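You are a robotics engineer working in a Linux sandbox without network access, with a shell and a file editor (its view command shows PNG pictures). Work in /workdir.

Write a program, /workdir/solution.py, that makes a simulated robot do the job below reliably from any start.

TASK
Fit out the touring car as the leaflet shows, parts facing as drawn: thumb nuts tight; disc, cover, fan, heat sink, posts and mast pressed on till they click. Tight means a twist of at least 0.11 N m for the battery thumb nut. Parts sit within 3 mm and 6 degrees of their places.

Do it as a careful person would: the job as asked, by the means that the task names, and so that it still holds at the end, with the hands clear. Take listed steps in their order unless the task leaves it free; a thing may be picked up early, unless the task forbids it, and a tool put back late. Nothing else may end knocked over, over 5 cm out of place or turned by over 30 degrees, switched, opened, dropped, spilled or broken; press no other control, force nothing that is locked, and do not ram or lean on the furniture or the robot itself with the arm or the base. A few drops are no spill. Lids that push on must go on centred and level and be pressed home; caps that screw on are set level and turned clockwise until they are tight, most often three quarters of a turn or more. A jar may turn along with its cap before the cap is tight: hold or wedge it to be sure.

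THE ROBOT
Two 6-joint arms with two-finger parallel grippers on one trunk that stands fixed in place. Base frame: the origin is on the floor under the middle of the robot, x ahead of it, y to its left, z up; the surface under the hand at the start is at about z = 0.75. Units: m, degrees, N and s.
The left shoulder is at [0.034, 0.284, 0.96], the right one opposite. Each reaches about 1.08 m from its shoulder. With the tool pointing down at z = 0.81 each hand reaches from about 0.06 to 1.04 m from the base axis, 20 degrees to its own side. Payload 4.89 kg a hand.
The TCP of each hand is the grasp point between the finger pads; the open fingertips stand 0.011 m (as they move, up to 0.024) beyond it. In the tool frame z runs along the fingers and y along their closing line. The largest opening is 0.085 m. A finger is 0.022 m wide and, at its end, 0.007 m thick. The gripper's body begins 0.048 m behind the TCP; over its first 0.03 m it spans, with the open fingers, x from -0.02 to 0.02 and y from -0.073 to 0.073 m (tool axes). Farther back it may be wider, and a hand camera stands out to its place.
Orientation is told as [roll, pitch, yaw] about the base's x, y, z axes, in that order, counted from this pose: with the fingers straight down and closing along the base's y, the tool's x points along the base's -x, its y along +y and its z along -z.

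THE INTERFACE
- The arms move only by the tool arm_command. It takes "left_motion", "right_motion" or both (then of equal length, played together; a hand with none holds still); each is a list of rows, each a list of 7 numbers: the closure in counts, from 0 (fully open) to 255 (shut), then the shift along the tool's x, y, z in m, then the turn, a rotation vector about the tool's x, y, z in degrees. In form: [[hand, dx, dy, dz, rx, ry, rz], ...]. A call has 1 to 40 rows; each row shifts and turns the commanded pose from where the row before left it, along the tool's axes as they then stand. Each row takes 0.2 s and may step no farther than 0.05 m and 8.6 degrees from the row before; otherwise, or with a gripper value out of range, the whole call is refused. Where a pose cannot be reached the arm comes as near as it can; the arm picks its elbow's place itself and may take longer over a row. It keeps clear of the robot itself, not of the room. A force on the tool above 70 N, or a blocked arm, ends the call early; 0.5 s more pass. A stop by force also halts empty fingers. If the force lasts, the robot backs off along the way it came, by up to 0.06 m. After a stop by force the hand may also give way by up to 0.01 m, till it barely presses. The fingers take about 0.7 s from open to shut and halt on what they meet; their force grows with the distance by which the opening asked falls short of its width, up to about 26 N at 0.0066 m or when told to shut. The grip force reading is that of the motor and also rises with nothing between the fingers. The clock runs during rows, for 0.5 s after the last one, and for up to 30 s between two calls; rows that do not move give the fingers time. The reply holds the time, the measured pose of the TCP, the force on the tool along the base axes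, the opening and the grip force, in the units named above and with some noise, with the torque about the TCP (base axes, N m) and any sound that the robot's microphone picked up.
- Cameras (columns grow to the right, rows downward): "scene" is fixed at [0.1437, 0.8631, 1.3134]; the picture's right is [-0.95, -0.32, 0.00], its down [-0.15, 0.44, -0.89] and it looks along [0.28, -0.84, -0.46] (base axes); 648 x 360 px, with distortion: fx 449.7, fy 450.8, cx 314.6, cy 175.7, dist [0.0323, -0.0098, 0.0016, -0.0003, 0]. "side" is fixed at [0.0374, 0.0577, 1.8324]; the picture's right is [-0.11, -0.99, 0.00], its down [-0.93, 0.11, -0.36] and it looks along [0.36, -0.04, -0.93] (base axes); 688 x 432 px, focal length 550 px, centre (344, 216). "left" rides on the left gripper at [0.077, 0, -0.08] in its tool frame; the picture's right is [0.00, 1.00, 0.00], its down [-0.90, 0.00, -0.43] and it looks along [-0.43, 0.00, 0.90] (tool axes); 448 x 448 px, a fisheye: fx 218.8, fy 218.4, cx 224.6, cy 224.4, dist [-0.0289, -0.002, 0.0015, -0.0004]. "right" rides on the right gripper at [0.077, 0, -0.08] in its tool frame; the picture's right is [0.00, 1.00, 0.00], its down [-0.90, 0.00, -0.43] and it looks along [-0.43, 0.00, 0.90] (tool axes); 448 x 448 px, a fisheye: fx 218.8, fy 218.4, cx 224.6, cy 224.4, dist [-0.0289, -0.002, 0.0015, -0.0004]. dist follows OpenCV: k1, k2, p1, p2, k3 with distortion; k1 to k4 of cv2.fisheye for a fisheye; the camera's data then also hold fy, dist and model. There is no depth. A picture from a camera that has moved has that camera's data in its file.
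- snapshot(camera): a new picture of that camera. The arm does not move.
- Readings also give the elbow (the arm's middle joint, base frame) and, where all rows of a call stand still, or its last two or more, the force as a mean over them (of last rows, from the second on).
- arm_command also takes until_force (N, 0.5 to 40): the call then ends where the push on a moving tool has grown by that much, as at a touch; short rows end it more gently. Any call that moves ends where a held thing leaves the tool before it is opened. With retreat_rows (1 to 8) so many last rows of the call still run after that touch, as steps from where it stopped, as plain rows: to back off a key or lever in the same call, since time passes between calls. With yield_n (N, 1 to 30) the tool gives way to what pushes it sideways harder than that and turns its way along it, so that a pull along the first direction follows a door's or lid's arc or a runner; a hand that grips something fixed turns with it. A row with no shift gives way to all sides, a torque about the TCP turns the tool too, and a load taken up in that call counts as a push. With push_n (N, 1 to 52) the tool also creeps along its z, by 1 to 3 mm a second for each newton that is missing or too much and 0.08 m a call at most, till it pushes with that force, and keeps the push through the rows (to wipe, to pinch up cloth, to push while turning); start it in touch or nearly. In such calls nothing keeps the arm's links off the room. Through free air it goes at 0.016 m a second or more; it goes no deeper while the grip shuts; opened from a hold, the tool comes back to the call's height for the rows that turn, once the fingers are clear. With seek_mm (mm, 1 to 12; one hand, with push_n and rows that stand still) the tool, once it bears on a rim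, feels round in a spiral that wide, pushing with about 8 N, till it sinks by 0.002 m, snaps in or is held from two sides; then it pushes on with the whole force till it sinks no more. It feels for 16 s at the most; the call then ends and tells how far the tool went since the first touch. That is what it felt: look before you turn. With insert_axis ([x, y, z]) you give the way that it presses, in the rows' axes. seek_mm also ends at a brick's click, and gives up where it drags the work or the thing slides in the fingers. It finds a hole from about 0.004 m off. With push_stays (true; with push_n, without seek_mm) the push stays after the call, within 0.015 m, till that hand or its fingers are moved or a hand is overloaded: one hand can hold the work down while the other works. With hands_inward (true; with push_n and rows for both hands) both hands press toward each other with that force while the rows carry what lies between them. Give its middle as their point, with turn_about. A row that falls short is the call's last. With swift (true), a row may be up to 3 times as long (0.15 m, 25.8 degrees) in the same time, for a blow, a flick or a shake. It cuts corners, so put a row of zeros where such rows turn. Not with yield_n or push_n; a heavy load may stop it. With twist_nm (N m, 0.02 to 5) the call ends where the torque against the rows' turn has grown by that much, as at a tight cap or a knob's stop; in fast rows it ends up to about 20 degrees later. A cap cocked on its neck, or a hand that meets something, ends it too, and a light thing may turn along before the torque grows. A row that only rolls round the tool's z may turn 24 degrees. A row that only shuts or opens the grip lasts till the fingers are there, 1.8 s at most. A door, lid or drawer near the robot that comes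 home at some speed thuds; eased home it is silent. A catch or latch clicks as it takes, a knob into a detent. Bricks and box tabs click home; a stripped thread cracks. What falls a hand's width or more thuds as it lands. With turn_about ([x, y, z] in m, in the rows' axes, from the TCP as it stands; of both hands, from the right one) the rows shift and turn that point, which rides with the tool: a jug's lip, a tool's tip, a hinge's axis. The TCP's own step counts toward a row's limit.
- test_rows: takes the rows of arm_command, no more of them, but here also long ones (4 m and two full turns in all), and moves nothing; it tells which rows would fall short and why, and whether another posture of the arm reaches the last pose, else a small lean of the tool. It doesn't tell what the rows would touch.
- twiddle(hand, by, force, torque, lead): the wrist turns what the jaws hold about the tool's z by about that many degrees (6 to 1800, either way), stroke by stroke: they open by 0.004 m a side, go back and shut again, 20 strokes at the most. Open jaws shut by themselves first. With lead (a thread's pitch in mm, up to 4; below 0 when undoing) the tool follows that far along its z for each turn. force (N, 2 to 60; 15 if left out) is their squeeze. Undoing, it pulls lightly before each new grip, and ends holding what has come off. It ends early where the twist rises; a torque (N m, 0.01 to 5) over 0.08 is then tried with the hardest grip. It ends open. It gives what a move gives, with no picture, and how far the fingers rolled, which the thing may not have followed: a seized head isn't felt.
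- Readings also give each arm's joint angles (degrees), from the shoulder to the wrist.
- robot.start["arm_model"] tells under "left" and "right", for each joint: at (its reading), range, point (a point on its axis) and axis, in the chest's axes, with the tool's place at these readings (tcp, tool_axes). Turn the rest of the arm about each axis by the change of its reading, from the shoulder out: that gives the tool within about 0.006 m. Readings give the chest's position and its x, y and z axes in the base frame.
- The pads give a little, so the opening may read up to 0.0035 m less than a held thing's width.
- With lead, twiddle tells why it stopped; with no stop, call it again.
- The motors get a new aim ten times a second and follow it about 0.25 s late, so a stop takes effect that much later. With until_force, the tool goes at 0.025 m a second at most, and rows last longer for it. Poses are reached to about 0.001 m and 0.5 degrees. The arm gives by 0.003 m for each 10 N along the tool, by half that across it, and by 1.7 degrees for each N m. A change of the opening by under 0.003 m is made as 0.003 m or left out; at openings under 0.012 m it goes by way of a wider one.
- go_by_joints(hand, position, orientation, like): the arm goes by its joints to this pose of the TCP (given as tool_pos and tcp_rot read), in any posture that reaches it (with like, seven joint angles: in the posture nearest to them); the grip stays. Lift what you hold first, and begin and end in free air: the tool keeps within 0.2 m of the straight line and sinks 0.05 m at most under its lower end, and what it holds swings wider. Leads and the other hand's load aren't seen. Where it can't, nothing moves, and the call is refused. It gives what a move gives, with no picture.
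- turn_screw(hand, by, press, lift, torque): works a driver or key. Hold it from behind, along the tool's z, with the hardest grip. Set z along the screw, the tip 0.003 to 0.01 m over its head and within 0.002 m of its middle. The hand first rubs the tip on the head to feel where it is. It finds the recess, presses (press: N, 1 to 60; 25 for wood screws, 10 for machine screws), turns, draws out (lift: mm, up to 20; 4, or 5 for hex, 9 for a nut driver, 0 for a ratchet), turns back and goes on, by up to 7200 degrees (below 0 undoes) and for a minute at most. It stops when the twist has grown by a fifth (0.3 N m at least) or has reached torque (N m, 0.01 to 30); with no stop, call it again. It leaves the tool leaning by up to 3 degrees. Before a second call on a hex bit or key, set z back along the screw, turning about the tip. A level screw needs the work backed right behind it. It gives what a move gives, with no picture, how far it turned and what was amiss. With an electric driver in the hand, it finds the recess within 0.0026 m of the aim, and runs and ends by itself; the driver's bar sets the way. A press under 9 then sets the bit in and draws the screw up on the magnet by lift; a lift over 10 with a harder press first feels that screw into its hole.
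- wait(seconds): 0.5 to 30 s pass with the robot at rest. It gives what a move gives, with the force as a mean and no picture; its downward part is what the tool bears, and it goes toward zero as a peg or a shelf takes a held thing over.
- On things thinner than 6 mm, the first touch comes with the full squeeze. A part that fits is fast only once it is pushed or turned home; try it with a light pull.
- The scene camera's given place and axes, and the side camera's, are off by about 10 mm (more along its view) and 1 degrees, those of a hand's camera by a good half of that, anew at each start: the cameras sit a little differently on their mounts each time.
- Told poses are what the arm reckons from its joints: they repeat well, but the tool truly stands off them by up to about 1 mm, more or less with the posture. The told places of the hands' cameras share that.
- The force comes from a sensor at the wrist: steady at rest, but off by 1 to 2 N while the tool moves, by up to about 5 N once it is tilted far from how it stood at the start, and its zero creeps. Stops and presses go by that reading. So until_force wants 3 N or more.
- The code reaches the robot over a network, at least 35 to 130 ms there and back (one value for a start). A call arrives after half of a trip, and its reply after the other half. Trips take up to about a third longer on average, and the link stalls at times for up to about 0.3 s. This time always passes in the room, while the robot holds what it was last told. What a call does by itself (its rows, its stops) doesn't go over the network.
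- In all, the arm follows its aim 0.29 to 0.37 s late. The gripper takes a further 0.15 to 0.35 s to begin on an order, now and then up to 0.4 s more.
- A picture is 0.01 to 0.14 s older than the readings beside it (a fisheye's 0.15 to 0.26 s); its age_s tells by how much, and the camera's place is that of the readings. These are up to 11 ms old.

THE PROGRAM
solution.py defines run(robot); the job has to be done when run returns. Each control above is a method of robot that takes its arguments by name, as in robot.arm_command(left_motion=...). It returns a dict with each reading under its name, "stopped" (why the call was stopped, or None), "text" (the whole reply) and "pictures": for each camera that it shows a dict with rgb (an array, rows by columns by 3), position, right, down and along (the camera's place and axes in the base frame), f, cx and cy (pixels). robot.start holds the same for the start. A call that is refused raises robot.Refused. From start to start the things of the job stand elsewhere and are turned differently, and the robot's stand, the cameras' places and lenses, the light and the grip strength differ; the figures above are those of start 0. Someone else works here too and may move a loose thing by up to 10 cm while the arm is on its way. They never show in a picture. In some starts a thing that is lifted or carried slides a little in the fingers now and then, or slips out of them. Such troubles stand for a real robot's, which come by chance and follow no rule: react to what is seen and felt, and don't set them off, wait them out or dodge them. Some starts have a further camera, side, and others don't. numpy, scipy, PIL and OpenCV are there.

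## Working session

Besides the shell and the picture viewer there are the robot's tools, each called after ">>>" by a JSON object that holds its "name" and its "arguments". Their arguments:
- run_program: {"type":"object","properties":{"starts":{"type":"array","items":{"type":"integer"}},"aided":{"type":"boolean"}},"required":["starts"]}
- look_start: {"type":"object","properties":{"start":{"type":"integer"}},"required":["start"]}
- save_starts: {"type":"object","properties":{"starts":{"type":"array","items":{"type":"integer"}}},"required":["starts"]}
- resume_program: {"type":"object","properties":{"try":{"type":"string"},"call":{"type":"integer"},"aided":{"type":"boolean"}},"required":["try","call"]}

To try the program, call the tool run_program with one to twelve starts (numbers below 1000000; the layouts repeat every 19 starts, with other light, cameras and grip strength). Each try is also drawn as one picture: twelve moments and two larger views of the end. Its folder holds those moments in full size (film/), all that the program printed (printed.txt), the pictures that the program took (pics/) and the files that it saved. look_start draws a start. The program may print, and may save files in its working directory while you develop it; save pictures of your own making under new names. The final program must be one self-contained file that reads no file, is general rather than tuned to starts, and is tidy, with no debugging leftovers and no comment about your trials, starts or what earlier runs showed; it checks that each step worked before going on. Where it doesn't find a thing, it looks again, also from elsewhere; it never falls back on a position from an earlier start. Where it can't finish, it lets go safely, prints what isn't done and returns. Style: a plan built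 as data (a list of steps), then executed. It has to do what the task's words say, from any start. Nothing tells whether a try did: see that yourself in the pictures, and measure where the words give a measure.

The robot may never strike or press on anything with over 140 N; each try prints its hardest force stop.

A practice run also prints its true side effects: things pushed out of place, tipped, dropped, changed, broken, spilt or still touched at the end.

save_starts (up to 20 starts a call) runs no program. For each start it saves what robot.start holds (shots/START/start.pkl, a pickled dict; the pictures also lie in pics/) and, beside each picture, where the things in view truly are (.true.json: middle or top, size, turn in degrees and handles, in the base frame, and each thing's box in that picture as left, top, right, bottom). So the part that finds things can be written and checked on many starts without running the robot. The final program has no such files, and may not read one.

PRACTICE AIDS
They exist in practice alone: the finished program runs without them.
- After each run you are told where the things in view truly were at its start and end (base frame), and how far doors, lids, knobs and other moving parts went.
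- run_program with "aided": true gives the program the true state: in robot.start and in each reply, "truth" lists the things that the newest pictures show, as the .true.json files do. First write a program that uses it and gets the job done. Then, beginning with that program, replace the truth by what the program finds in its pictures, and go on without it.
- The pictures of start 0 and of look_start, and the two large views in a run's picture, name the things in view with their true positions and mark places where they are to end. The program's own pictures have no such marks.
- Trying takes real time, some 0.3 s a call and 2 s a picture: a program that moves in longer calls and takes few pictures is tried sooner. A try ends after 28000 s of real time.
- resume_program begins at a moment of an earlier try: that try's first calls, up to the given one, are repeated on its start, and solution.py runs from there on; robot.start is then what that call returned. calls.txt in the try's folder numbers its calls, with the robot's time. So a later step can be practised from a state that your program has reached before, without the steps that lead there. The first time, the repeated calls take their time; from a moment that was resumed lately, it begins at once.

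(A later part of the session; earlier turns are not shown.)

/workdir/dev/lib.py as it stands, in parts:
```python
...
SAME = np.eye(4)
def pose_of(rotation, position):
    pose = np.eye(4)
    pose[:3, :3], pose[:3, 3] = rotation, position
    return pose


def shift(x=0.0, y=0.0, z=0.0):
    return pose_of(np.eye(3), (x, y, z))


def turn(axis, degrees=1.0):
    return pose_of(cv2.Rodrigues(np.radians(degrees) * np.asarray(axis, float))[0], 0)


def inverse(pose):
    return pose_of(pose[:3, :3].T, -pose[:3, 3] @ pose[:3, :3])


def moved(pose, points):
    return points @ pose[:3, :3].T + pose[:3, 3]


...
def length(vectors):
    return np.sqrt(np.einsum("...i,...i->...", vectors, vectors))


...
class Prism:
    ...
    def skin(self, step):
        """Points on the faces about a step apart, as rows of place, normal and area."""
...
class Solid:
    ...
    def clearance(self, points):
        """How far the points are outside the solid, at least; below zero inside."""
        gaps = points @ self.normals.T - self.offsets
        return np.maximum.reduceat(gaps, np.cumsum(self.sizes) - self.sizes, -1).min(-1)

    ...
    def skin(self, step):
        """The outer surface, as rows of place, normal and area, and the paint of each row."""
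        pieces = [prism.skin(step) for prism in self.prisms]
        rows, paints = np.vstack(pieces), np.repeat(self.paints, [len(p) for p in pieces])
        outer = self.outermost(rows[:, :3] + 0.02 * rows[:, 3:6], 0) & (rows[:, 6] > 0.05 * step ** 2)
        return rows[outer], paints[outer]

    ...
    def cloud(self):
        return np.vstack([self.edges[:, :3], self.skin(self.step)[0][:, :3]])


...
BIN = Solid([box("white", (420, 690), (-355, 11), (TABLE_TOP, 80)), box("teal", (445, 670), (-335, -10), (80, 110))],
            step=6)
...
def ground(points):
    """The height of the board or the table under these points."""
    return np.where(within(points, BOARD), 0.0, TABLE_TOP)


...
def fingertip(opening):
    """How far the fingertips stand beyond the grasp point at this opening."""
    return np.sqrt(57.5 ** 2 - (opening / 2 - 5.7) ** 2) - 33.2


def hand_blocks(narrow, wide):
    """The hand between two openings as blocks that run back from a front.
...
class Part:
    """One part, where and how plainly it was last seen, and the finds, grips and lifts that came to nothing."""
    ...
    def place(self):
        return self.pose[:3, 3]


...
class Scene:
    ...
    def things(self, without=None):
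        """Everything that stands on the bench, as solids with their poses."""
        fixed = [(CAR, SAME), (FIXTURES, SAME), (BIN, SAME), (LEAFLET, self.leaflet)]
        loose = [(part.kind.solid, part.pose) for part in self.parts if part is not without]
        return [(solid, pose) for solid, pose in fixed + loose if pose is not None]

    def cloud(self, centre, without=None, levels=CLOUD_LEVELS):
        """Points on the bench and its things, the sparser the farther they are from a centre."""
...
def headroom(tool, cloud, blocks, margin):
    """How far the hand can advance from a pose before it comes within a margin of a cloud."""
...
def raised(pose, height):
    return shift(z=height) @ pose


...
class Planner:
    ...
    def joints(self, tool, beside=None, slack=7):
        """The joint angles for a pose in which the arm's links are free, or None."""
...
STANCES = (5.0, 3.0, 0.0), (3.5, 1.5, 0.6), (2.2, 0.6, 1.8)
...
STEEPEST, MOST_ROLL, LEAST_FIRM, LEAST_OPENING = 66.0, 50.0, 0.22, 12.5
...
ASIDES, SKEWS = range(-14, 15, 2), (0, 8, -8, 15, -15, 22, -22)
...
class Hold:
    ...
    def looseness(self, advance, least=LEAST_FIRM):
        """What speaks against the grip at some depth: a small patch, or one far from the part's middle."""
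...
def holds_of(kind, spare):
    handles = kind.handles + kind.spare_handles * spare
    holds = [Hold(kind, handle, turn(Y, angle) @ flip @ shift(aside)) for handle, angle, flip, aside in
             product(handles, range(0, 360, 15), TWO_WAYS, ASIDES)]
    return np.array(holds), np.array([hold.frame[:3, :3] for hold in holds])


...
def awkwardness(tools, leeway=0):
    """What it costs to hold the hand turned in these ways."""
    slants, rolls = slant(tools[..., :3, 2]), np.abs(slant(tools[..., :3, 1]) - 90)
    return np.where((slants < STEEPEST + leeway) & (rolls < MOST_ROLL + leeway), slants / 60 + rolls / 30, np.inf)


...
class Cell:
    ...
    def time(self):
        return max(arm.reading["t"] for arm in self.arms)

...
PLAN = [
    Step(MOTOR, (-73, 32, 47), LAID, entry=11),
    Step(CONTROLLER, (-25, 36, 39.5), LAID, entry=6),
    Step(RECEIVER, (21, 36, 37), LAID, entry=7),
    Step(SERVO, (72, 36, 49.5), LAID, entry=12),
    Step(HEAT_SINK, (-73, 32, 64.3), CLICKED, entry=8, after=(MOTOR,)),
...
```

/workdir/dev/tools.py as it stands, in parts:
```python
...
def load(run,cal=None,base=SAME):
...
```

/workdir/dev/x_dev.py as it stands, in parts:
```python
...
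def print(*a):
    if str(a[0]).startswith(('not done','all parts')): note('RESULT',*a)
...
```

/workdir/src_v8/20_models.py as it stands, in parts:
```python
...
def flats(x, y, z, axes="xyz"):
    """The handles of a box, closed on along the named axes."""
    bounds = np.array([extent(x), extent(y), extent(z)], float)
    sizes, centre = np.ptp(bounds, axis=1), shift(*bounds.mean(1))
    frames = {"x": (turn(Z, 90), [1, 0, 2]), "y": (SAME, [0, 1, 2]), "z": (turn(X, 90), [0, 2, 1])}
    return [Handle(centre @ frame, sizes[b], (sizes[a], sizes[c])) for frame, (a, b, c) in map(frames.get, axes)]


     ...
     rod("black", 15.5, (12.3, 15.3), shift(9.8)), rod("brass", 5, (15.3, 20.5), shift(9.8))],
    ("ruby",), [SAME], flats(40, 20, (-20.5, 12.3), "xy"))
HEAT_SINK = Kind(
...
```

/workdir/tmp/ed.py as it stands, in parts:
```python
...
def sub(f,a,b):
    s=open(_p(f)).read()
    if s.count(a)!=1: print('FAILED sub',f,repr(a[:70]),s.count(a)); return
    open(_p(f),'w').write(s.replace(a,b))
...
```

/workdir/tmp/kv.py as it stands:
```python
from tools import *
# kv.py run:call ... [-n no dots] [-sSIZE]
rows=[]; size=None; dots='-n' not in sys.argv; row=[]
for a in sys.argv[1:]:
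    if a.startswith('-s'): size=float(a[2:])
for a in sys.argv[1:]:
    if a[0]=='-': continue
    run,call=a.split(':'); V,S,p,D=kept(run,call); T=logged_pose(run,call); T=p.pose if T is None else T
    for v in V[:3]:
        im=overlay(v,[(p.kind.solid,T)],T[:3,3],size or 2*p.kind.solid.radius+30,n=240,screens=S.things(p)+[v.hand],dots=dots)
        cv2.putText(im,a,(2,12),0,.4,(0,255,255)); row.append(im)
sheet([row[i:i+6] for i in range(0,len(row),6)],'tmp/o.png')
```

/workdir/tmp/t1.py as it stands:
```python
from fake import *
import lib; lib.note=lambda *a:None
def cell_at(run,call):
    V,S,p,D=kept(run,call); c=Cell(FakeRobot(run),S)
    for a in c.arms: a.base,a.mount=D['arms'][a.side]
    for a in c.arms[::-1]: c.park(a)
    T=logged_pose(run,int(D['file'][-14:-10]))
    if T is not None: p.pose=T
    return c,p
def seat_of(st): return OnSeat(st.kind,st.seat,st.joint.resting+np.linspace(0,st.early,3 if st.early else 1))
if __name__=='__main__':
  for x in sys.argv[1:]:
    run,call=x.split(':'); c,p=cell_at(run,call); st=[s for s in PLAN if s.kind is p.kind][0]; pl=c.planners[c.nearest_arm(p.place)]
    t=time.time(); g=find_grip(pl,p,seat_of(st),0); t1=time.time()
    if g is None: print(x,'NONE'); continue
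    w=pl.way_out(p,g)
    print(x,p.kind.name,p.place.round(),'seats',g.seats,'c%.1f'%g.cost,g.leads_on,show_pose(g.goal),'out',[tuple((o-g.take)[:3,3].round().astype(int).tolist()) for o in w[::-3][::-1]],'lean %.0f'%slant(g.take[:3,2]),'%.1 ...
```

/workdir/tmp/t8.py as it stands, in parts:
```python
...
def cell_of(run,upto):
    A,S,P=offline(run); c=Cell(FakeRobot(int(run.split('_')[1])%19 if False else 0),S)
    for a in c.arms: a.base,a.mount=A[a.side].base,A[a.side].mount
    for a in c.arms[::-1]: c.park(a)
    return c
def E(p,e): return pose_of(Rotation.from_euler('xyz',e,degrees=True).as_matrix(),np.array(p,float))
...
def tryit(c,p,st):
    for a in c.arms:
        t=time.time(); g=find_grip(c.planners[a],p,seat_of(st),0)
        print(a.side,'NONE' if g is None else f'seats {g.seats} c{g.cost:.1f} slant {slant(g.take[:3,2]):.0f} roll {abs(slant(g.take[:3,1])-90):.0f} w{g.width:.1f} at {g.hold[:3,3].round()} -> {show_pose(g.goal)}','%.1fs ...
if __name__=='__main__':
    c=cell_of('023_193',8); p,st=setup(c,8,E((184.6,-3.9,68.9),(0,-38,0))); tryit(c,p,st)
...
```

```bash
cd /workdir && python3 dev/lg.py 025_205 servo | cut -c1-200 | head -90
```

```text
#257 t376 servo 
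 266 seen 0.49 o0.5 [118.2 -145.5 4.3] [0 1 108] | misfit 187.3 -45.2 107.6 | grip left SEAT c0.1 1/0 w20+10/10 | took 0.4 w19.9/20.0 0.0 | > z=123.9 F=[0 0 0] w=0.0 the held thing left the tool | sho
 293 seen 0.00 o-0.1 [70.8 35.2 34] [-1 8 0] 
 314 seen 0.46 o1.2 [85.7 -13.6 43.8] [103 -2 6] | misfit 51.4 -5.7 103.3 | TROUBLE the left hand has no room to grip it 
 326 seen 0.45 o1.0 [85.3 -13.5 43.7] [102 0 6] | misfit 51.3 -5.8 101.7 | TROUBLE the right hand has no room to grip it | TROUBLE it is nowhere to be seen 
 417 seen 0.42 o1.2 [86.1 -13.4 44.8] [102 -2 8] | misfit 51.4 -4.7 102.1 | TROUBLE the left hand has no room to grip it 
 429 seen 0.46 o0.9 [85.4 -13.7 44] [101 -1 6] | misfit 51.5 -5.5 101.3 | TROUBLE the right hand has no room to grip it 
 520 seen 0.43 o1.2 [86.1 -13.4 44.7] [102 -2 7] | misfit 51.4 -4.8 102.0 | TROUBLE the left hand has no room to grip it | GAVE UP 
#1665 t2904 servo 
 1675 seen 0.48 o1.1 [85 -14 45] [100 -2 6] | misfit 51.7 -4.5 100.4 | TROUBLE the left hand has no room to grip it 
 1688 seen 0.46 o1.1 [85 -14 44.5] [100 -2 6] | misfit 51.7 -5.0 100.2 | TROUBLE the right hand has no room to grip it | TROUBLE it is nowhere to be seen 
 1779 seen 0.49 o1.1 [85 -13.7 44.7] [101 -1 5] | misfit 51.3 -4.8 101.2 | TROUBLE the left hand has no room to grip it 
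 1791 seen 0.45 o1.1 [85.2 -14 44.6] [100 -2 6] | misfit 51.7 -4.9 100.2 | TROUBLE the right hand has no room to grip it | TROUBLE it is nowhere to be seen 
 1882 seen 0.48 o1.1 [85 -14.1 44.6] [101 -1 6] | misfit 51.7 -4.9 101.2 | TROUBLE the left hand has no room to grip it | GAVE UP
```

```bash
cd /workdir && ./py tmp/kv.py 025_205:314 | tail -2; python3 dev/lg.py 025_205 transponder | cut -c1-260 | head -30; grep -n -i -B6 -A6 "70 N\|force on the tool\|blocked" runs/025_start191/log.txt | cut -c1-220 | head -40
```

```text
#664 t997 transponder 
 676 seen 0.58 o2.0 [-186.5 -14.1 5.8] [2 3 0] | misfit 272.3 -29.2 4.0 | grip right SPOT c0.8 4/0 w24+10/10 to [-240 144 6.3] [0 0 0] | took 1.0 w23.9/24.0 -0.2 | down: left 0.4 
 706 seen 0.47 o2.3 [-238.8 144.1 6] [-1 1 -178] | misfit 370.6 -29.0 2.7 | grip right SPOT c0.5 2/0 w17+10/10 to [-240 144 6.3] [0 0 0] | took 1.0 w16.8/17.0 0.1 | down: left 0.5 
 736 seen 0.52 o2.2 [-239.6 143.8 5.8] [-1 -2 -1] | misfit 371.1 -29.2 2.7 | grip right SPOT c0.6 3/0 w24+10/10 to [-240 144 6.3] [0 0 0] | took 0.6 w23.9/24.0 0.3 | down: left 0.3 
 766 seen 0.44 o2.1 [-240.1 144.5 6] [2 -4 1] | misfit 371.8 -29.0 4.4 | grip right SPOT c0.7 4/0 w24+10/10 to [-240 144 6.3] [0 0 0] | took 0.4 w23.9/24.0 0.2 | TF=[1 1 2] | down: left 0.6 
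 796 seen 0.51 o2.1 [-241.8 144 6.1] [-1 2 -1] | misfit 373.1 -28.9 3.0 | grip right SPOT c0.6 3/0 w24+10/10 to [-240 144 6.3] [0 0 0] | took 0.8 w23.9/24.0 0.3 | down: left 1.0 
 826 seen 0.45 o2.1 [-238.1 144.1 5.9] [-1 3 179] | misfit 369.9 -29.1 3.0 | grip right SPOT c0.5 3/0 w24+10/10 to [-240 144 6.3] [0 0 0] | took 0.6 w23.9/24.0 -0.2 | down: left 0.6 
 856 seen 0.49 o2.2 [-241.3 143.3 5.9] [-2 3 -1] | misfit 372.3 -29.1 3.3 | grip right SPOT c0.6 3/0 w24+10/10 to [-240 144 6.3] [0 0 0] | took 0.8 w23.9/24.0 0.0 | TF=[2 0 1] | down: left 0.5 
 886 seen 0.46 o2.2 [-239 144 5.7] [1 -1 -1] | misfit 370.6 -29.3 1.5 | grip right SPOT c0.5 1/0 w24+10/10 to [-240 144 6.3] [0 0 0] | took 0.5 w23.9/24.0 -0.2 | TF=[2 0 1] | down: left 0.7 
 916 seen 0.50 o2.1 [-240.3 144.3 6.1] [-1 -3 0] | misfit 371.9 -28.9 3.2 | grip right SPOT c0.6 3/0 w24+10/10 to [-240 144 6.3] [0 0 0] | took 1.5 w23.9/24.0 -0.1 | down: left 0.3 
 946 seen 0.42 o2.0 [-240.5 144.1 6.5] [4 -1 0] | misfit 372.0 -28.5 3.8 | grip right SPOT c0.5 4/0 w17+10/10 to [-240 144 6.3] [0 0 0] | took 0.8 w16.8/17.0 0.5 | TF=[2 0 2] | down: left 1.0 
 976 seen 0.49 o2.2 [-239.9 142.5 6] [0 -4 -1] | misfit 370.7 -29.0 3.8 | grip right SPOT c0.6 4/0 w24+10/10 to [-240 144 6.3] [0 0 0] | took 0.8 w23.9/24.0 0.2 | TF=[2 1 1] | down: left 0.4 
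 1006 seen 0.46 o2.2 [-240.3 143.9 6] [0 -4 1] | misfit 371.7 -29.0 3.9 | grip right SPOT c0.5 4/0 w24+10/10 to [-240 144 6.3] [0 0 0] | took 1.0 w23.9/24.0 0.2 | down: left 0.5 
 1036 seen 0.50 o2.2 [-241.8 143.7 5.8] [0 3 0] | misfit 373.0 -29.2 3.1 | grip right SPOT c0.5 3/0 w24+10/10 to [-240 144 6.3] [0 0 0] | took 0.7 w23.9/24.0 0.1 | down: left 0.6 
 1066 seen 0.44 o1.9 [-239.2 143.9 6.4] [4 3 1] | misfit 370.7 -28.6 4.8 | grip right SPOT c0.7 5/0 w17+10/10 to [-240 144 6.3] [0 0 0] | took 0.6 w17.2/17.0 0.3 | TF=[2 0 1] | down: left 1.3 
 1096 seen 0.51 o2.3 [-238.9 143.4 5.9] [1 3 179] | misfit 370.3 -29.1 3.0 | grip right SPOT c0.6 3/0 w24+10/10 to [-240 144 6.3] [0 0 0] | took 0.3 w23.9/24.0 0.3 | TF=[1 0 1] | down: left 0.6 
 1126 seen 0.43 o2.1 [-240.2 144.4 5.8] [1 -1 0] | misfit 371.9 -29.2 1.4 | grip right SPOT c0.5 1/0 w24+10/10 to [-240 144 6.3] [0 0 0] | took 0.5 w23.9/24.0 -0.2 | down: left 0.3 
 1156 seen 0.51 o2.1 [-241 144.3 5.9] [2 2 0] | misfit 372.6 -29.1 3.3 | grip right SPOT c0.7 3/0 w17+10/10 to [-240 144 6.3] [0 0 0] | took 0.4 w17.2/17.0 0.1 | TF=[2 1 1] | down: left 0.6 
 1186 seen 0.50 o2.2 [-240.4 144.1 6.2] [-3 1 179] | misfit 371.9 -28.8 3.2 | grip right SPOT c0.5 3/0 w17+10/10 to [-240 144 6.3] [0 0 0] | took 0.5 w17.2/17.0 0.2 | down: left 0.2 | GAVE UP 
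#1885 t3251 transponder 
 1894 seen 0.52 o2.1 [-240.1 143.7 6.3] [3 3 0] | misfit 371.5 -28.7 4.2 | grip right SPOT c0.7 4/0 w17+10/10 to [-240 144 6.3] [0 0 0] | took 0.6 w17.2/17.0 -0.1 | TF=[2 1 1] | down: left 0.8 
 1924 seen 0.51 o2.2 [-240 142.9 6.3] [1 2 179] | misfit 371.0 -28.7 2.2 | grip right SPOT c0.5 2/0 w24+10/10 to [-240 144 6.3] [0 0 0] | took 0.4 w23.9/24.0 -0.2 | down: left 1.1 
 1954 seen 0.44 o2.0 [-239.7 144.1 6.5] [3 4 0] | misfit 371.3 -28.5 5.0 | grip right SPOT c0.8 5/0 w24+10/10 to [-240 144 6.3] [0 0 0] | took 0.9 w24.4/24.0 0.0 | TF=[2 1 1] | down: left 1.5 
 1984 seen 0.49 o2.2 [-240.4 143.9 6] [2 -2 -180] | misfit 371.8 -29.0 2.6 | grip right SPOT c0.6 3/0 w17+10/10 to [-240 144 6.3] [0 0 0] | took 0.3 w17.2/17.0 -0.1 | down: left 0.9 
 2014 seen 0.50 o2.2 [-240.3 144.3 6] [0 -4 0] | misfit 371.9 -29.0 3.7 | grip right SPOT c0.6 4/0 w24+10/10 to [-240 144 6.3] [0 0 0] | took 0.2 w23.9/24.0 0.2 | down: left 0.5
60-338 463   seen 0.43 odds 2.8 [-403.3  -64.9    0.2] [  4. -27. -33.]
61-338 463   misfit 344.2 -64.1 42.0 
62-344 463   grip right seats=True c2.5 13/15 w26+10/10 to [-73.   32.   64.3] [  0.   0. 180.]
63-350 473   took: left 0.8 width 26.1/26.0 -0.2
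64-357 489       > until_force=4 z=89.4 F=[0. 1. 0.] w=26.1 TOUCH 
65-357 489   at [ 0.  -0.5  1.1]
66:358 491       > push_n=28 z=86.8 F=[ 0. -0.  2.] w=26.1 the force on the tool passed its limit at 70 N (the readings are from after the stop) snap
67-360 495 fan
68-371 512   seen 0.50 odds 0.6 [ 307.9 -127.4   -3. ] [90.  0.  0.]
69-371 512   misfit 370.9 -55.8 89.8 
70-377 512   grip left seats=False c3.9 45/30 w25+10/10 to [340.   34.    8.8] [15.  0. 90.]
71-384 531   took: left 0.8 width 24.9/25.0 1.4
72-390 544       > until_force=3 z=29.3 F=[-0.  0.  1.] w=24.9 TOUCH 
```

View /workdir/tmp/o.png

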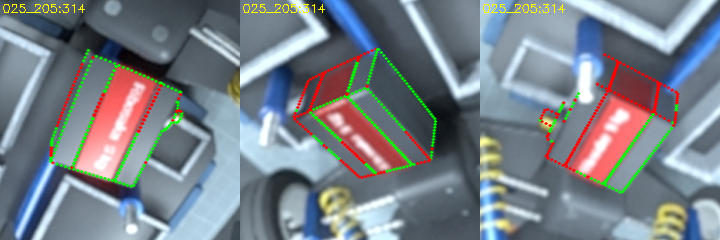

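```bash
cd /workdir && sed -n 60,217p src/10_geometry.py; cat all2; cat py; nproc
```

```text
    cosine = ((a[:3, :3] * b[:3, :3]).sum() - 1) / 2
    return float(np.degrees(np.arccos(np.clip(cosine, -1, 1))))


def length(vectors):
    return np.sqrt(np.einsum("...i,...i->...", vectors, vectors))


def unit(vectors):
    return vectors / (length(vectors)[..., None] + 1e-12)


def spread(count):
    """The middles of so many equal pieces of the range from 0 to 1."""
    count = max(1, int(round(count)))
    return (np.arange(count) + 0.5) / count


@dataclass
class Prism:
    """A convex, anticlockwise outline drawn out along the z axis of a frame."""
    paint: str
    outline: np.ndarray
    span: tuple
    frame: np.ndarray

    @cached_property
    def corners(self):
        rings = [np.c_[self.outline, np.full(len(self.outline), z)] for z in self.span]
        return moved(self.frame, np.array(rings))

    @cached_property
    def normals(self):
        sides = unit(np.roll(self.outline, -1, 0) - self.outline)
        local = np.vstack([np.c_[sides[:, 1], -sides[:, 0], 0 * sides[:, 0]], -Z, Z])
        return local @ self.frame[:3, :3].T

    @cached_property
    def offsets(self):
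        low, high = self.corners
        return (self.normals * np.vstack([low, low[0], high[0]])).sum(1)

    def edges(self):
        """Each edge as its two ends and the normals of its two faces."""
        (low, high), normals, count = self.corners, self.normals, len(self.outline)
        for i in range(count):
            yield low[i], high[i], normals[i], normals[(i - 1) % count]
            yield low[i], low[(i + 1) % count], normals[i], normals[-2]
            yield high[i], high[(i + 1) % count], normals[i], normals[-1]

    def skin(self, step):
        """Points on the faces about a step apart, as rows of place, normal and area."""
        (low, high), rows = self.corners, []
        rise = high[0] - low[0]
        for a, b, normal in zip(low, np.roll(low, -1, 0), self.normals):
            shares = list(product(spread(length(b - a) / step), spread(length(rise) / step)))
            area = length(b - a) * length(rise) / len(shares)
            rows += [[*(a + u * (b - a) + v * rise), *normal, area] for u, v in shares]
        least, size = self.outline.min(0), np.ptp(self.outline, axis=0)
        grid = least + size * np.array(list(product(*map(spread, size / step))))
        area = size.prod() / len(grid)
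        for z, normal in zip(self.span, self.normals[-2:]):
            points = moved(self.frame, np.c_[grid, np.full(len(grid), z)])
            inside = (points @ self.normals[:-2].T <= self.offsets[:-2] + 1e-6).all(1)
            rows += [[*point, *normal, area] for point in points[inside]]
        return np.array(rows)


def extent(size):
    """A pair of bounds as it stands, or a size centred on zero."""
    return tuple(sorted(size)) if np.ndim(size) else (-size / 2, size / 2)


def slab(paint, outline, z, frame=SAME):
    return Prism(paint, np.array(outline, float), extent(z), frame)


def box(paint, x, y, z, frame=SAME):
    (x0, x1), (y0, y1) = extent(x), extent(y)
    return slab(paint, [(x0, y0), (x1, y0), (x1, y1), (x0, y1)], z, frame)


def arc(x, y, radius, start, end, count):
    angles = np.radians(start + (end - start) * spread(count))
    radius *= 1 + np.radians((end - start) / count) ** 2 / 12
    return list(np.c_[x + radius * np.cos(angles), y + radius * np.sin(angles)])


def rod(paint, diameter, z, frame=SAME):
    return slab(paint, arc(0, 0, diameter / 2, 0, 360, 12 if diameter < 10 else 20), z, frame)


class Solid:
    """A union of prisms, with what is needed to draw it, fit it and keep clear of it."""

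    def __init__(self, prisms, step=1.5):
        self.prisms, self.step = prisms, step
        self.normals = np.vstack([p.normals for p in prisms])
        self.offsets = np.concatenate([p.offsets for p in prisms])
        self.sizes = np.array([len(p.offsets) for p in prisms])
        self.paints = np.array([p.paint for p in prisms])
        corners = [p.corners.reshape(-1, 3) for p in prisms]
        self.middles = np.array([c.mean(0) for c in corners])
        self.radii = np.array([length(c - c.mean(0)).max() for c in corners])
        self.corners = np.vstack(corners)
        self.radius = length(self.corners).max()

    def clearance(self, points):
        """How far the points are outside the solid, at least; below zero inside."""
        gaps = points @ self.normals.T - self.offsets
        return np.maximum.reduceat(gaps, np.cumsum(self.sizes) - self.sizes, -1).min(-1)

    def cast(self, origin, rays):
        """Where unit rays from one origin first meet the solid: distance, prism and normal."""
        count = len(rays)
        axis, towards = unit(rays.sum(0)), self.middles - origin
        cone = np.arccos(np.clip((rays @ axis).min(initial=1), -1, 1))
        widths = np.arcsin(np.minimum(self.radii / length(towards), 1))
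        near = np.arccos(np.clip(unit(towards) @ axis, -1, 1)) < cone + widths
        near |= length(towards) < self.radii
        if not count or not near.any():
            return np.full(count, np.inf), np.zeros(count, int), np.zeros((count, 3))
        faces, sizes = np.repeat(near, self.sizes), self.sizes[near]
        normals, starts = self.normals[faces], np.cumsum(sizes) - sizes
        slopes = (normals @ rays.T + 1e-9).astype(np.float32)
        depths = (self.offsets[faces] - normals @ origin).astype(np.float32)[:, None] / slopes
        entries = np.where(slopes < 0, depths, -np.inf)
        enter = np.maximum.reduceat(entries, starts)
        leave = np.minimum.reduceat(np.where(slopes > 0, depths, np.inf), starts)
        enter[(enter > leave) | (enter < 0)] = np.inf
        distance = enter.min(0)
        return distance, np.flatnonzero(near)[enter.argmin(0)], normals[(entries == distance).argmax(0)]

    @cached_property
    def edges(self):
        """Points on the edges, as rows of place, direction and the normals of both faces."""
        rows = np.array([[*(a + share * (b - a)), *unit(b - a), *first, *second]
                         for prism in self.prisms for a, b, first, second in prism.edges()
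                         if length(b - a) > 0.6 for share in spread(length(b - a) / self.step)])
        return rows[self.outermost(rows[:, :3], -0.3)]

    def outermost(self, points, least):
        pieces = np.array_split(points, 1 + len(points) // 1000)
        return np.concatenate([self.clearance(piece) > least for piece in pieces])

    @lru_cache(maxsize=None)
    def skin(self, step):
        """The outer surface, as rows of place, normal and area, and the paint of each row."""
        pieces = [prism.skin(step) for prism in self.prisms]
        rows, paints = np.vstack(pieces), np.repeat(self.paints, [len(p) for p in pieces])
        outer = self.outermost(rows[:, :3] + 0.02 * rows[:, 3:6], 0) & (rows[:, 6] > 0.05 * step ** 2)
        return rows[outer], paints[outer]

    @cached_property
    def cloud(self):
        return np.vstack([self.edges[:, :3], self.skin(self.step)[0][:, :3]])


#!/bin/bash
# all2 script "args a" "args b" common...
s=$1; a=$2; b=$3; shift 3
./py $s $a "$@" > tmp/a.txt 2>&1 & sleep 1; ./py $s $b "$@" > tmp/b.txt 2>&1; wait; cat tmp/a.txt tmp/b.txt
#!/bin/bash
cd /workdir; python3 build.py; OPENBLAS_NUM_THREADS=1 PYTHONPATH=$PYTHONPATH:/workdir/dev:/workdir/tmp exec python3 "$@"
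2
```

```bash
cd /workdir && cat > tmp/mc1.py <<'E'
from fake import *
import lib; lib.note=lambda *a:None
rng=np.random.default_rng(int(sys.argv[1])); N=int(sys.argv[2])
def scene_at(i):
    S=Scene([Part(s.kind) for s in PLAN])
    for p,s in list(zip(S.parts,PLAN))[:i]: p.pose=s.seat
    return S
def settle(kind,pts,T):
    solid=kind.solid; skin=solid.skin(1.5)[0]; com=np.average(skin[:,:3],0,skin[:,6])
    def ok(T):
        c=moved(T,solid.corners)
        if (c[:,2]<ground(c)).any(): return False
        lo,hi=c.min(0)-1,c.max(0)+1
        q=near[((near>lo)&(near<hi)).all(1)]
        return not len(q) or solid.clearance(moved(inverse(T),q)).min()>-0.2
    near=pts[length((pts-T[:3,3])[:,:2])<solid.radius+35]
    if not ok(T): return None
    while ok(raised(T,-1)): T=raised(T,-1)
    for s in np.r_[np.full(700,0.9),np.geomspace(0.9,0.15,300)]:
        d=rng.normal(0,s,3); d[2]=-abs(d[2])*0.6; w=rng.normal(0,s*57/solid.radius,3)
        c=moved(T,com); U=shift(*(c+d))@turn(w)@shift(*-c)@T
        if d[2]<-0.2*length(d[:2]) and ok(U): T=U
    return T
out=[]
for i,st in enumerate(PLAN):
    if i in(14,17,19): continue
    S=scene_at(i); pts=np.vstack([moved(T,s.cloud) for s,T in S.things() if s is not BIN]).astype(np.float32); t=time.time()
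    for n in range(N):
        R=Rotation.random(random_state=rng).as_matrix() if n%2 else (turn(Z,rng.uniform(0,360))@turn(rng.normal(0,12,3)))[:3,:3]
        xy=np.array(st.place[:2])+rng.normal(0,45,2) if n%4<2 else (rng.uniform(-170,200),rng.uniform(-90,90))
        T=settle(st.kind,pts,pose_of(R,np.array([*xy,110+st.kind.solid.radius])))
        if T is not None: out.append((i,T))
    print(st.kind.name,'%.0fs'%(time.time()-t),[int(T[2,3]) for j,T in out if j==i],flush=True)
pickle.dump(out,open(f'tmp/drops{sys.argv[1]}.pkl','wb'))
E
time ./all2 tmp/mc1.py "1 12" "2 12" | head -20
```

```text
motor 4s [52, 57, 46, 55, 50, 18, 50, 53, 18, 18, 18, 64]
speed controller 3s [10, 46, 10, 53, 49, 53, 10, 16, 46, 46, 87, 52]
receiver 2s [57, 13, 42, 46, 44, 45, 8, 8, 11, 43, 44, 41]
servo 4s [58, 50, 82, 10, 55, 10, 60, 91, 61, 23, 54, 45]
heat sink 6s [93, 68, 43, 8, 7, 46, -7, 84, 59, 57, 40, 72]
fan 3s [42, 51, 39, 94, 41, 39, 5, 5, 5, 5, 5, 48]
cover 4s [6, 14, 6, 68, 6, 6, 67, 42, 51, 12, 51, 14]
disc 2s [87, 46, 40, 4, 42, 10, 9, 33, 39, 71, 33, 52]
foam bumper 5s [9, 56, 27, 16, 9, 34, 9, 98, 9, 15, 85, 20]
transponder 2s [6, 40, 12, 38, 38, -7, 42, 61, 80, 39, 6, 41]
battery 7s [-3, 17, 3, 25, 68, 71, 70, 23, 58, 33, 12, 60]
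bumper plate 5s [6, 57, 87, 66, 63, 53, 32, 62, 0, 52, 63, 7]
strap 12s [0, 71, 81, 38, 0, 59, 63, 9, 64, 59, 37, 48]
thumb nut 2s [5, 42, 62, 54, -10, 48, 8, 8, 61, 48, 5, 8]
mast 5s [-3, -3, 99, 56, 71, 38, 38, 51, 42, -3, 89, 4]
post 3s [23, 6, 60, 6, 23, 6, 36, 6, 6, 6, 42, 70]
post 3s [81, 6, 23, 6, 112, 75, 19, 6, 23, 70, 23, 35]
motor 3s [18, 30, 29, 18, 54, 47, 52, 58, 17, 57, 70, 25]
speed controller 4s [14, 46, 46, 51, 77, 10, 43, 18, 44, 10, 43, 37]
receiver 2s [41, 57, 36, 47, 8, 11, 36, 8, 57, 44, 11, 43]
real	1m20.300s
user	2m29.510s
sys	0m0.222s
```

```bash
cd /workdir && cat > tmp/mc2.py <<'E'
from fake import *
import lib; lib.note=lambda *a:None
from t8 import cell_of
def takeable(pl,part):
    pose=part.pose; cloud=pl.scene.cloud(part.place,part)
    for daring,skew in [(False,0)]+[(True,s) for s in SKEWS]:
        holds,frames=holds_of(part.kind,daring); firm,lee=(LEAST_FIRM/2.5,20) if daring else (LEAST_FIRM,0)
        costs=awkwardness(pose[:3,:3]@frames,lee); n=0
        for k in np.flatnonzero(np.isfinite(costs)): costs[k]+=holds[k].least_looseness
        for k in np.argsort(costs):
            if not np.isfinite(costs[k]) or n>3000: break
            h=holds[k]; n+=1
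            tips=shift(*moved(pose@h.frame,fingertip(h.width)*Z)); start=tips@turn(Z,skew)@inverse(tips)@pose@h.frame
            slack=skew and h.slack(inverse(pose)@start)
            room=headroom(start,cloud,hand_blocks(h.width,h.width+2*STANCES[-1][0]+slack),STANCES[-1][1])
            if room>-12 and h.looseness(min(h.deepest,room),firm)<np.inf:
                if any(p.joints(start) is not None for p in PL): return 'd' if daring else '+'
    return 'X'
c=cell_of('023_193',0); PL=list(c.planners.values())
def put(c,i,T):
    for p in c.scene.parts: p.pose=None
    for p,s in list(zip(c.scene.parts,PLAN))[:i]: p.pose=s.seat
    c.scene.parts[i].pose=T; return c.scene.parts[i]
if __name__=='__main__':
    f=sys.argv[1]; D=pickle.load(open(f'tmp/drops{f}.pkl','rb')); res={}; bad=[]
    for i,T in D:
        r=takeable(PL[0],put(c,i,T)); res.setdefault(i,[]).append(r)
        if r=='X': bad.append((i,T))
    for i,r in res.items(): print('%-17s'%PLAN[i].kind.name,''.join(r))
    a=sum(res.values(),[]); print({k:a.count(k) for k in '+dX'})
    pickle.dump(bad,open(f'tmp/bad{f}.pkl','wb'))
E
time ./all2 tmp/mc2.py 1 2
```

```text
motor             ++++++++++++
speed controller  ++++++++++++
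receiver          ++++++++++++
servo             ++++++++++++
heat sink         +X++++++++d+
fan               +d++++++++XX
cover             ++++++++++++
disc              +X++X+++X+++
foam bumper       ++++++++++++
transponder       +++++++++++d
battery           +++++d+d++X+
bumper plate      +++++++++d++
strap             ++++++++++++
thumb nut         ++++++++++++
mast              +++d+XX+++++
post              ++++++dXX+X+
post              +++X+++++ddX
{'+': 180, 'd': 10, 'X': 14}
motor             ++++++++++++
speed controller  ++++++++++++
receiver          ++++++++++++
servo             +++++d++++++
heat sink         +++d+X++++++
fan               +X++++++++++
cover             ++++++++++++
disc              XXX+X+++dX++
foam bumper       ++++++++++++
transponder       ++++++++++++
battery           ++++++++++++
bumper plate      ++++++++++++
strap             +X++++++++++
thumb nut         ++++d++X+XdX
mast              +X+++d++++d+
post              ++X+++XX+++X
post              ++++++++++++
{'+': 181, 'd': 7, 'X': 16}
real	2m36.780s
user	4m41.096s
sys	0m1.159s
```

```bash
cd /workdir && PYTHONPATH=tmp python3 - <<'E'
from ed import *
m='src/20_models.py'
sub(m,'''    ("ruby",), [SAME], flats(40, 20, (-20.5, 12.3), "xy"))''','''    ("ruby",), [SAME], flats(40, 20, (-20.5, 12.3), "xy"),
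    spare_handles=flats((-20, 1), 20, (-20.5, 12.3), "z") + flats((4, 16), 12, (-20.5, 20.5), "z"))''')
E
cat > tmp/mc3.py <<'E'
from mc2 import *
from t8 import E,tryit
p=put(c,3,E((85.4,-13.7,44.2),(101,-1,6))); print(takeable(PL[0],p)); tryit(c,p,PLAN[3])
B=pickle.load(open('tmp/bad1.pkl','rb'))+pickle.load(open('tmp/bad2.pkl','rb'))
for i,T in B: print(PLAN[i].kind.name,T[:3,3].round(),'up',T[:3,2].round(1))
E
./py tmp/mc3.py
```

```text
d
left seats False c31.4 slant 11 roll 11 w32.8 at [-10.  26.  -4.] -> [300.  -16.   10.3] rot [90.  0. 30.] 17.5s
right seats False c31.4 slant 11 roll 11 w32.8 at [-10.  26.  -4.] -> [-270.    74.    10.3] rot [90.  0. 30.] 17.9s
heat sink [-106.   50.   68.] up [0.3 0.9 0. ]
fan [-82. -82.   6.] up [0. 0. 1.]
fan [-100.   47.   48.] up [ 0.9 -0.3 -0.3]
disc [104.  32.  47.] up [0. 1. 0.]
disc [108.  59.  42.] up [-0.  0.  1.]
disc [97. 15. 39.] up [ 0.2 -0.7  0.6]
battery [19. 98. 13.] up [-0.  0.  1.]
mast [-101.   22.   39.] up [-0.3  1.   0. ]
mast [-98.  11.  38.] up [-0.   1.   0.1]
post [163.  43.   7.] up [0.8 0.6 0. ]
post [151.  46.   7.] up [ 0.7 -0.7  0. ]
post [100.  22.  43.] up [0.8 0.6 0.2]
post [-58.  71.   7.] up [-1. -0.  0.]
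post [-77. -16.  36.] up [ 1.  -0.1  0. ]
heat sink [-99.  55.  60.] up [-0.4 -0.9  0.1]
fan [-101.   50.   45.] up [-1.   0.1 -0. ]
disc [107.  32.  42.] up [-0.1 -0.   1. ]
disc [95. 15. 39.] up [-0.4  0.8 -0.5]
disc [-62. -17.  33.] up [-0. -0.  1.]
disc [172.  60.   5.] up [0. 0. 1.]
disc [102.  59.  38.] up [ 0.7 -0.  -0.7]
strap [-50.  -3.  48.] up [ 0.4 -0.1 -0.9]
thumb nut [62. -9. 34.] up [ 0.  0. -1.]
thumb nut [ 66. -16.  37.] up [-0.9 -0.4  0. ]
thumb nut [ 99. -13.  34.] up [-0.  0.  1.]
mast [-157.  -38.    4.] up [-0.5  0.8 -0. ]
post [-86. -17.  37.] up [-0.6  0.8  0.1]
post [-53.  -2.  41.] up [0.5 0.8 0.3]
post [-70.  78.   7.] up [-1.  -0.2  0. ]
post [ 98. -22.  41.] up [ 0.8 -0.6  0.3]
```

```bash
cd /workdir && python3 dev/lg.py 025_193 435 580 | cut -c1-520; echo; python3 dev/lg.py 025_201 470 530 | cut -c1-520; echo;  python3 dev/lg.py 025_208 300 360 | cut -c1-520; echo; python3 dev/lg.py 025_196 500 610 | cut -c1-520;echo; python3 dev/lg.py 025_200 225 290 | cut -c1-520
```

```text
 437 seen 0.59 o2.1 [286.1 -53.1 4.8] [1 -2 0] | misfit 222.9 -64.9 2.0 | grip left SEAT c1.8 2/0 w20+10/10 | took 0.9 w0.0/20.0 -0.2 | TROUBLE the fingers did not close on it 
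 462 seen 0.00 o-1.9 [263.9 -76.5 11.8] [-151 -57 -2] 
 483 seen 0.68 o2.5 [371.7 -79.5 4.6] [0 0 4] | misfit 312.1 -65.1 0.6 | grip left SEAT c1.8 1/0 w20+10/10 | took 0.5 w20.0/20.0 0.2 | TF=[0 0 1] | at [-0.1 -0.3 0.8] | > push=28 z=86.1 F=[-6 3 24] w=19.6 snap | > push=2 z=86.2 F=[-1 0 2] w=19.6 
#506 t738 foam bumper 
 516 seen 0.72 o0.4 [232.5 213.8 3.1] [0 -42 -90] | misfit 217.7 -34.9 97.1 | grip left SEAT c5.1 42/0 w36+7/10 | took 0.3 w25.6/36.0 -0.2 | TF=[1 0 1] | at [-0.3 -0.4 33.7] | > push=10 seek=3 z=97.8 F=[-2 1 8] w=25.6 | > push=2 z=97.8 F=[0 1 2] w=25.6 | at [-2.9 2.8 32.9] | TF=[0 0 1] | at [0.5 0.5 34] | > push=10 seek=6 z=85.3 F=[0 0 2] w=36.0 SANK | at [-0.5 -0.4 20.4] | TF=[2 1 0] | down: left 0.5 | TROUBLE it did not go in 
 560 seen 0.66 o0.7 [231.9 212.3 3.6] [0 -47 -90] | misfit 216.1 -34.4 99.3 | grip left SPOT c5.9 47/0 w36+4/10 to [300 -26 9.4] [0 0 -30] | took 0.7 w25.6/36.0 0.6 | TF=[0 -1 1] | down: left 1.8

| grip left SEAT c2.5 6/0 w36+10/10 | took 0.7 w24.0/36.0 1.4 | TF=[0 0 2] | at [0.4 -0.4 31] | > push=10 seek=3 z=91.0 F=[-2 1 10] w=24.0 | > push=2 z=91.2 F=[-1 0 3] w=24.0 | at [-1.3 1.7 30.8] | TF=[0 0 2] | at [0 -0.6 30.9] | > push=10 seek=6 z=91.2 F=[0 -6 8] w=24.0 | > push=2 z=91.3 F=[0 0 3] w=23.6 | at [3.4 6.2 30.9] | down: left 0.3 | TROUBLE it did not go in 
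 514 seen 0.68 o1.1 [259 -25.4 13.7] [5 3 -30] | misfit 72.1 -24.3 30.5 | grip left SEAT c5.5 6/0 w36+10/10 | took 0.4 w24.0/36.0 0.2

| grip left SEAT c0.1 1/0 w20+10/10 | took 0.7 w20.0/20.0 -0.1 | TF=[0 1 1] | at [0.7 0 5.9] | > push=10 seek=3 z=71.9 F=[-1 2 9] w=20.0 | > push=2 z=72.2 F=[2 2 0] w=20.0 | at [1.3 0.5 6] | TF=[0 2 1] | at [0.3 -0.1 5.9] | > push=10 seek=6 z=72.0 F=[7 -14 7] w=20.0 | > push=2 z=72.2 F=[10 -13 2] w=20.0 | at [1.1 1.7 6] | TF=[1 0 0] | TF=[0 0 1] | down: left 5.3 | TROUBLE it did not go in 
 342 seen 0.46 o1.7 [300.1 -20.9 21.6] [0 1 -1] | misfit 235.1 -27.9 1.4 | grip left SEAT c0.1 1/0 w20+10/10 | took 0.4 w20.0/20.0 0.4


 500 seen 0.63 o2.5 [-439.4 40.4 6.3] [2 -10 -11] | misfit 445.5 -35.2 14.7 | grip right SEAT c0.3 10/0 w47+10/10 | took 1.0 w47.3/47.0 -0.2 | TF=[1 0 -1] | at [0.4 0.3 4.9] | > push=10 seek=3 z=65.4 F=[6 6 5] w=46.7 | at [0.2 0.5 4.7] | TF=[4 4 -2] | TF=[1 1 0] | TF=[1 0 -1] | at [0.1 0.5 4.8] | > push=10 seek=6 z=65.3 F=[-10 -7 11] w=47.3 | > push=2 z=65.6 F=[-7 -5 1] w=47.3 | at [1.6 -0.2 4.9] | TF=[1 0 -1] | down: left 4.3 | TROUBLE it did not go in 
 544 seen 0.64 o2.5 [-438.9 40.4 6.2] [2 -10 -12] | misfit 445.0 -35.3 15.5 | grip right SEAT c0.3 10/0 w47+10/10 | took 0.8 w46.7/47.0 -0.4 | TF=[2 0 -1] | at [0 0.4 11.6] | > push=10 seek=3 z=64.4 F=[0 -1 2] w=46.7 SANK | at [1.5 -0.7 4.8] | TF=[1 0 -2] | at [0.5 -0.2 10.9] | > push=10 seek=6 z=64.7 F=[2 2 -1] w=46.7 SANK | at [0.3 0.5 5.1] | TF=[2 1 -2] | down: left 5.1 | TROUBLE it did not go in 
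 589 seen 0.67 o2.6 [-438.2 40.6 6.1] [2 -10 -12] | misfit 444.3 -35.4 15.6 | grip right SEAT c1.8 20/30 w47+10/10 | took 0.6 w47.3/47.0 0.1 | TF=[1 -1 -1] | at [-0.3 0.3 0.5]

| grip left SEAT c2.8 15/15 w22+10/7 | took 0.4 w22.1/22.0 1.0 | TF=[0 0 1] | at [-0.3 0 2.8] | > push=10 seek=3 z=66.1 F=[2 0 0] w=22.1 SANK | at [0.1 0.8 2.6] | TF=[-1 1 1] | at [-0.3 -0.1 2.4] | > push=10 seek=6 z=66.0 F=[1 0 1] w=22.1 SANK | at [-0.6 0.9 2.5] | TF=[0 1 1] | down: left 2.5 | TROUBLE it did not go in 
 266 seen 0.73 o2.2 [-38.1 -92 7.7] [0 0 92] | misfit 141.0 -29.3 88.2 | grip left SEAT c2.8 15/15 w22+10/7 | took 0.2 w22.1/22.0 0.0 | TF=[0 0 0] | at [0.5 0.3 0]
```

```bash
cd /workdir && grep -v "^left_\|^right_" runs/025_start208/log.txt | awk '$1>=1025 && $1<=1073' | cut -c1-200; grep -v "^left_\|^right_" runs/025_start196/log.txt | awk '$1>=1045 && $1<=1070' | cut -c1-200
```

```text
1025 1812       test:  m and 0.0 degrees; no clear posture reaches the last pose from here; it does with the tool turned b
1025 1812   barred put [-169.4  -28.   100.9] [180.  45. 180.]
1031 1812   grip left seats=True c6.5 29/60 w13+7/7 to [-150.   -28.   102.7] [   0.    0. -105.]
1037 1828   took: left 0.3 width 12.9/13.0 -0.2
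1044 1846       > until_force=4 z=102.8 F=[-2.  1.  2.] w=12.9 TOUCH 
1044 1846   at [0.  0.4 8. ]
1045 1849       > push_n=25 seek_mm=3 z=97.1 F=[-2.  1.  6.] w=12.9 it sank and bears again, or is held from two sides 
1046 1850       > push_n=2 z=97.5 F=[-1.  1.  2.] w=12.9  
1046 1850   at [-1.1  1.1  3.3]
1048 1854   short [-26.3  -0.7 -20.2  -0.4  -0.    0.2] [ 47.6  82.4   1.1  38.3 137.7 143.8] t: 1853.7
1048 1854   TROUBLE the left arm did not arrive: it fell short 
1050 1857   short [-6.1 -0.1 -3.6 -0.2 -0.  -0. ] [ 47.6  81.    1.1  37.4 137.8 143.5] t: 1857.3
1050 1857   TROUBLE the left arm did not arrive: it fell short 
1063 1886   near 0.36 263 free 0.37 269
1063 1886   seen 0.36 odds 1.6 [-149.9  -27.6  100.1] [   1.   -0. -105.]
1063 1886   misfit 0.4 1.4 0.8 
1068 1895       > until_force=4 z=147.4 F=[0. 0. 1.] w=0.0 TOUCH 
1069 1897       > push_n=34 z=145.5 F=[-2.  4. 33.] w=0.0  snap
1070 1898       > push_n=2 z=146.0 F=[0. 0. 3.] w=0.0  
1070 1898   pressed [ 0.  -0.3 -1.1]
1073 1907 RESULT all parts are fitted
1073 1907 end cpu 113 ['335844', '262376']
1049 2002   grip left seats=True c8.0 30/60 w13+4/7 to [-150.   -28.   102.7] [   0.    0. -105.]
1055 2017   took: left 0.9 width 12.7/13.0 0.5
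1062 2034       > until_force=4 z=103.1 F=[-3. -4.  2.] w=12.7 TOUCH 
1062 2034   at [0.1 0.4 7.8]
1063 2046       > push_n=25 seek_mm=3 z=96.4 F=[-2. -5.  4.] w=12.7 it sank and bears again, or is held from two sides 
1063 2046   at [-0.7  1.   2. ]
1065 2049   short [-26.1  -0.3 -21.9  -0.1  -0.2   0. ] [ 47.6  81.8   2.9  38.9 138.2 144.3] t: 2048.8
1065 2049   TROUBLE the left arm did not arrive: it fell short 
1067 2053   short [-17.9  -0.3 -10.2  -0.2  -0.   -0. ] [ 47.7  81.1   1.   36.6 138.3 144. ] t: 2052.8
1067 2053   TROUBLE the left arm did not arrive: it fell short 
```

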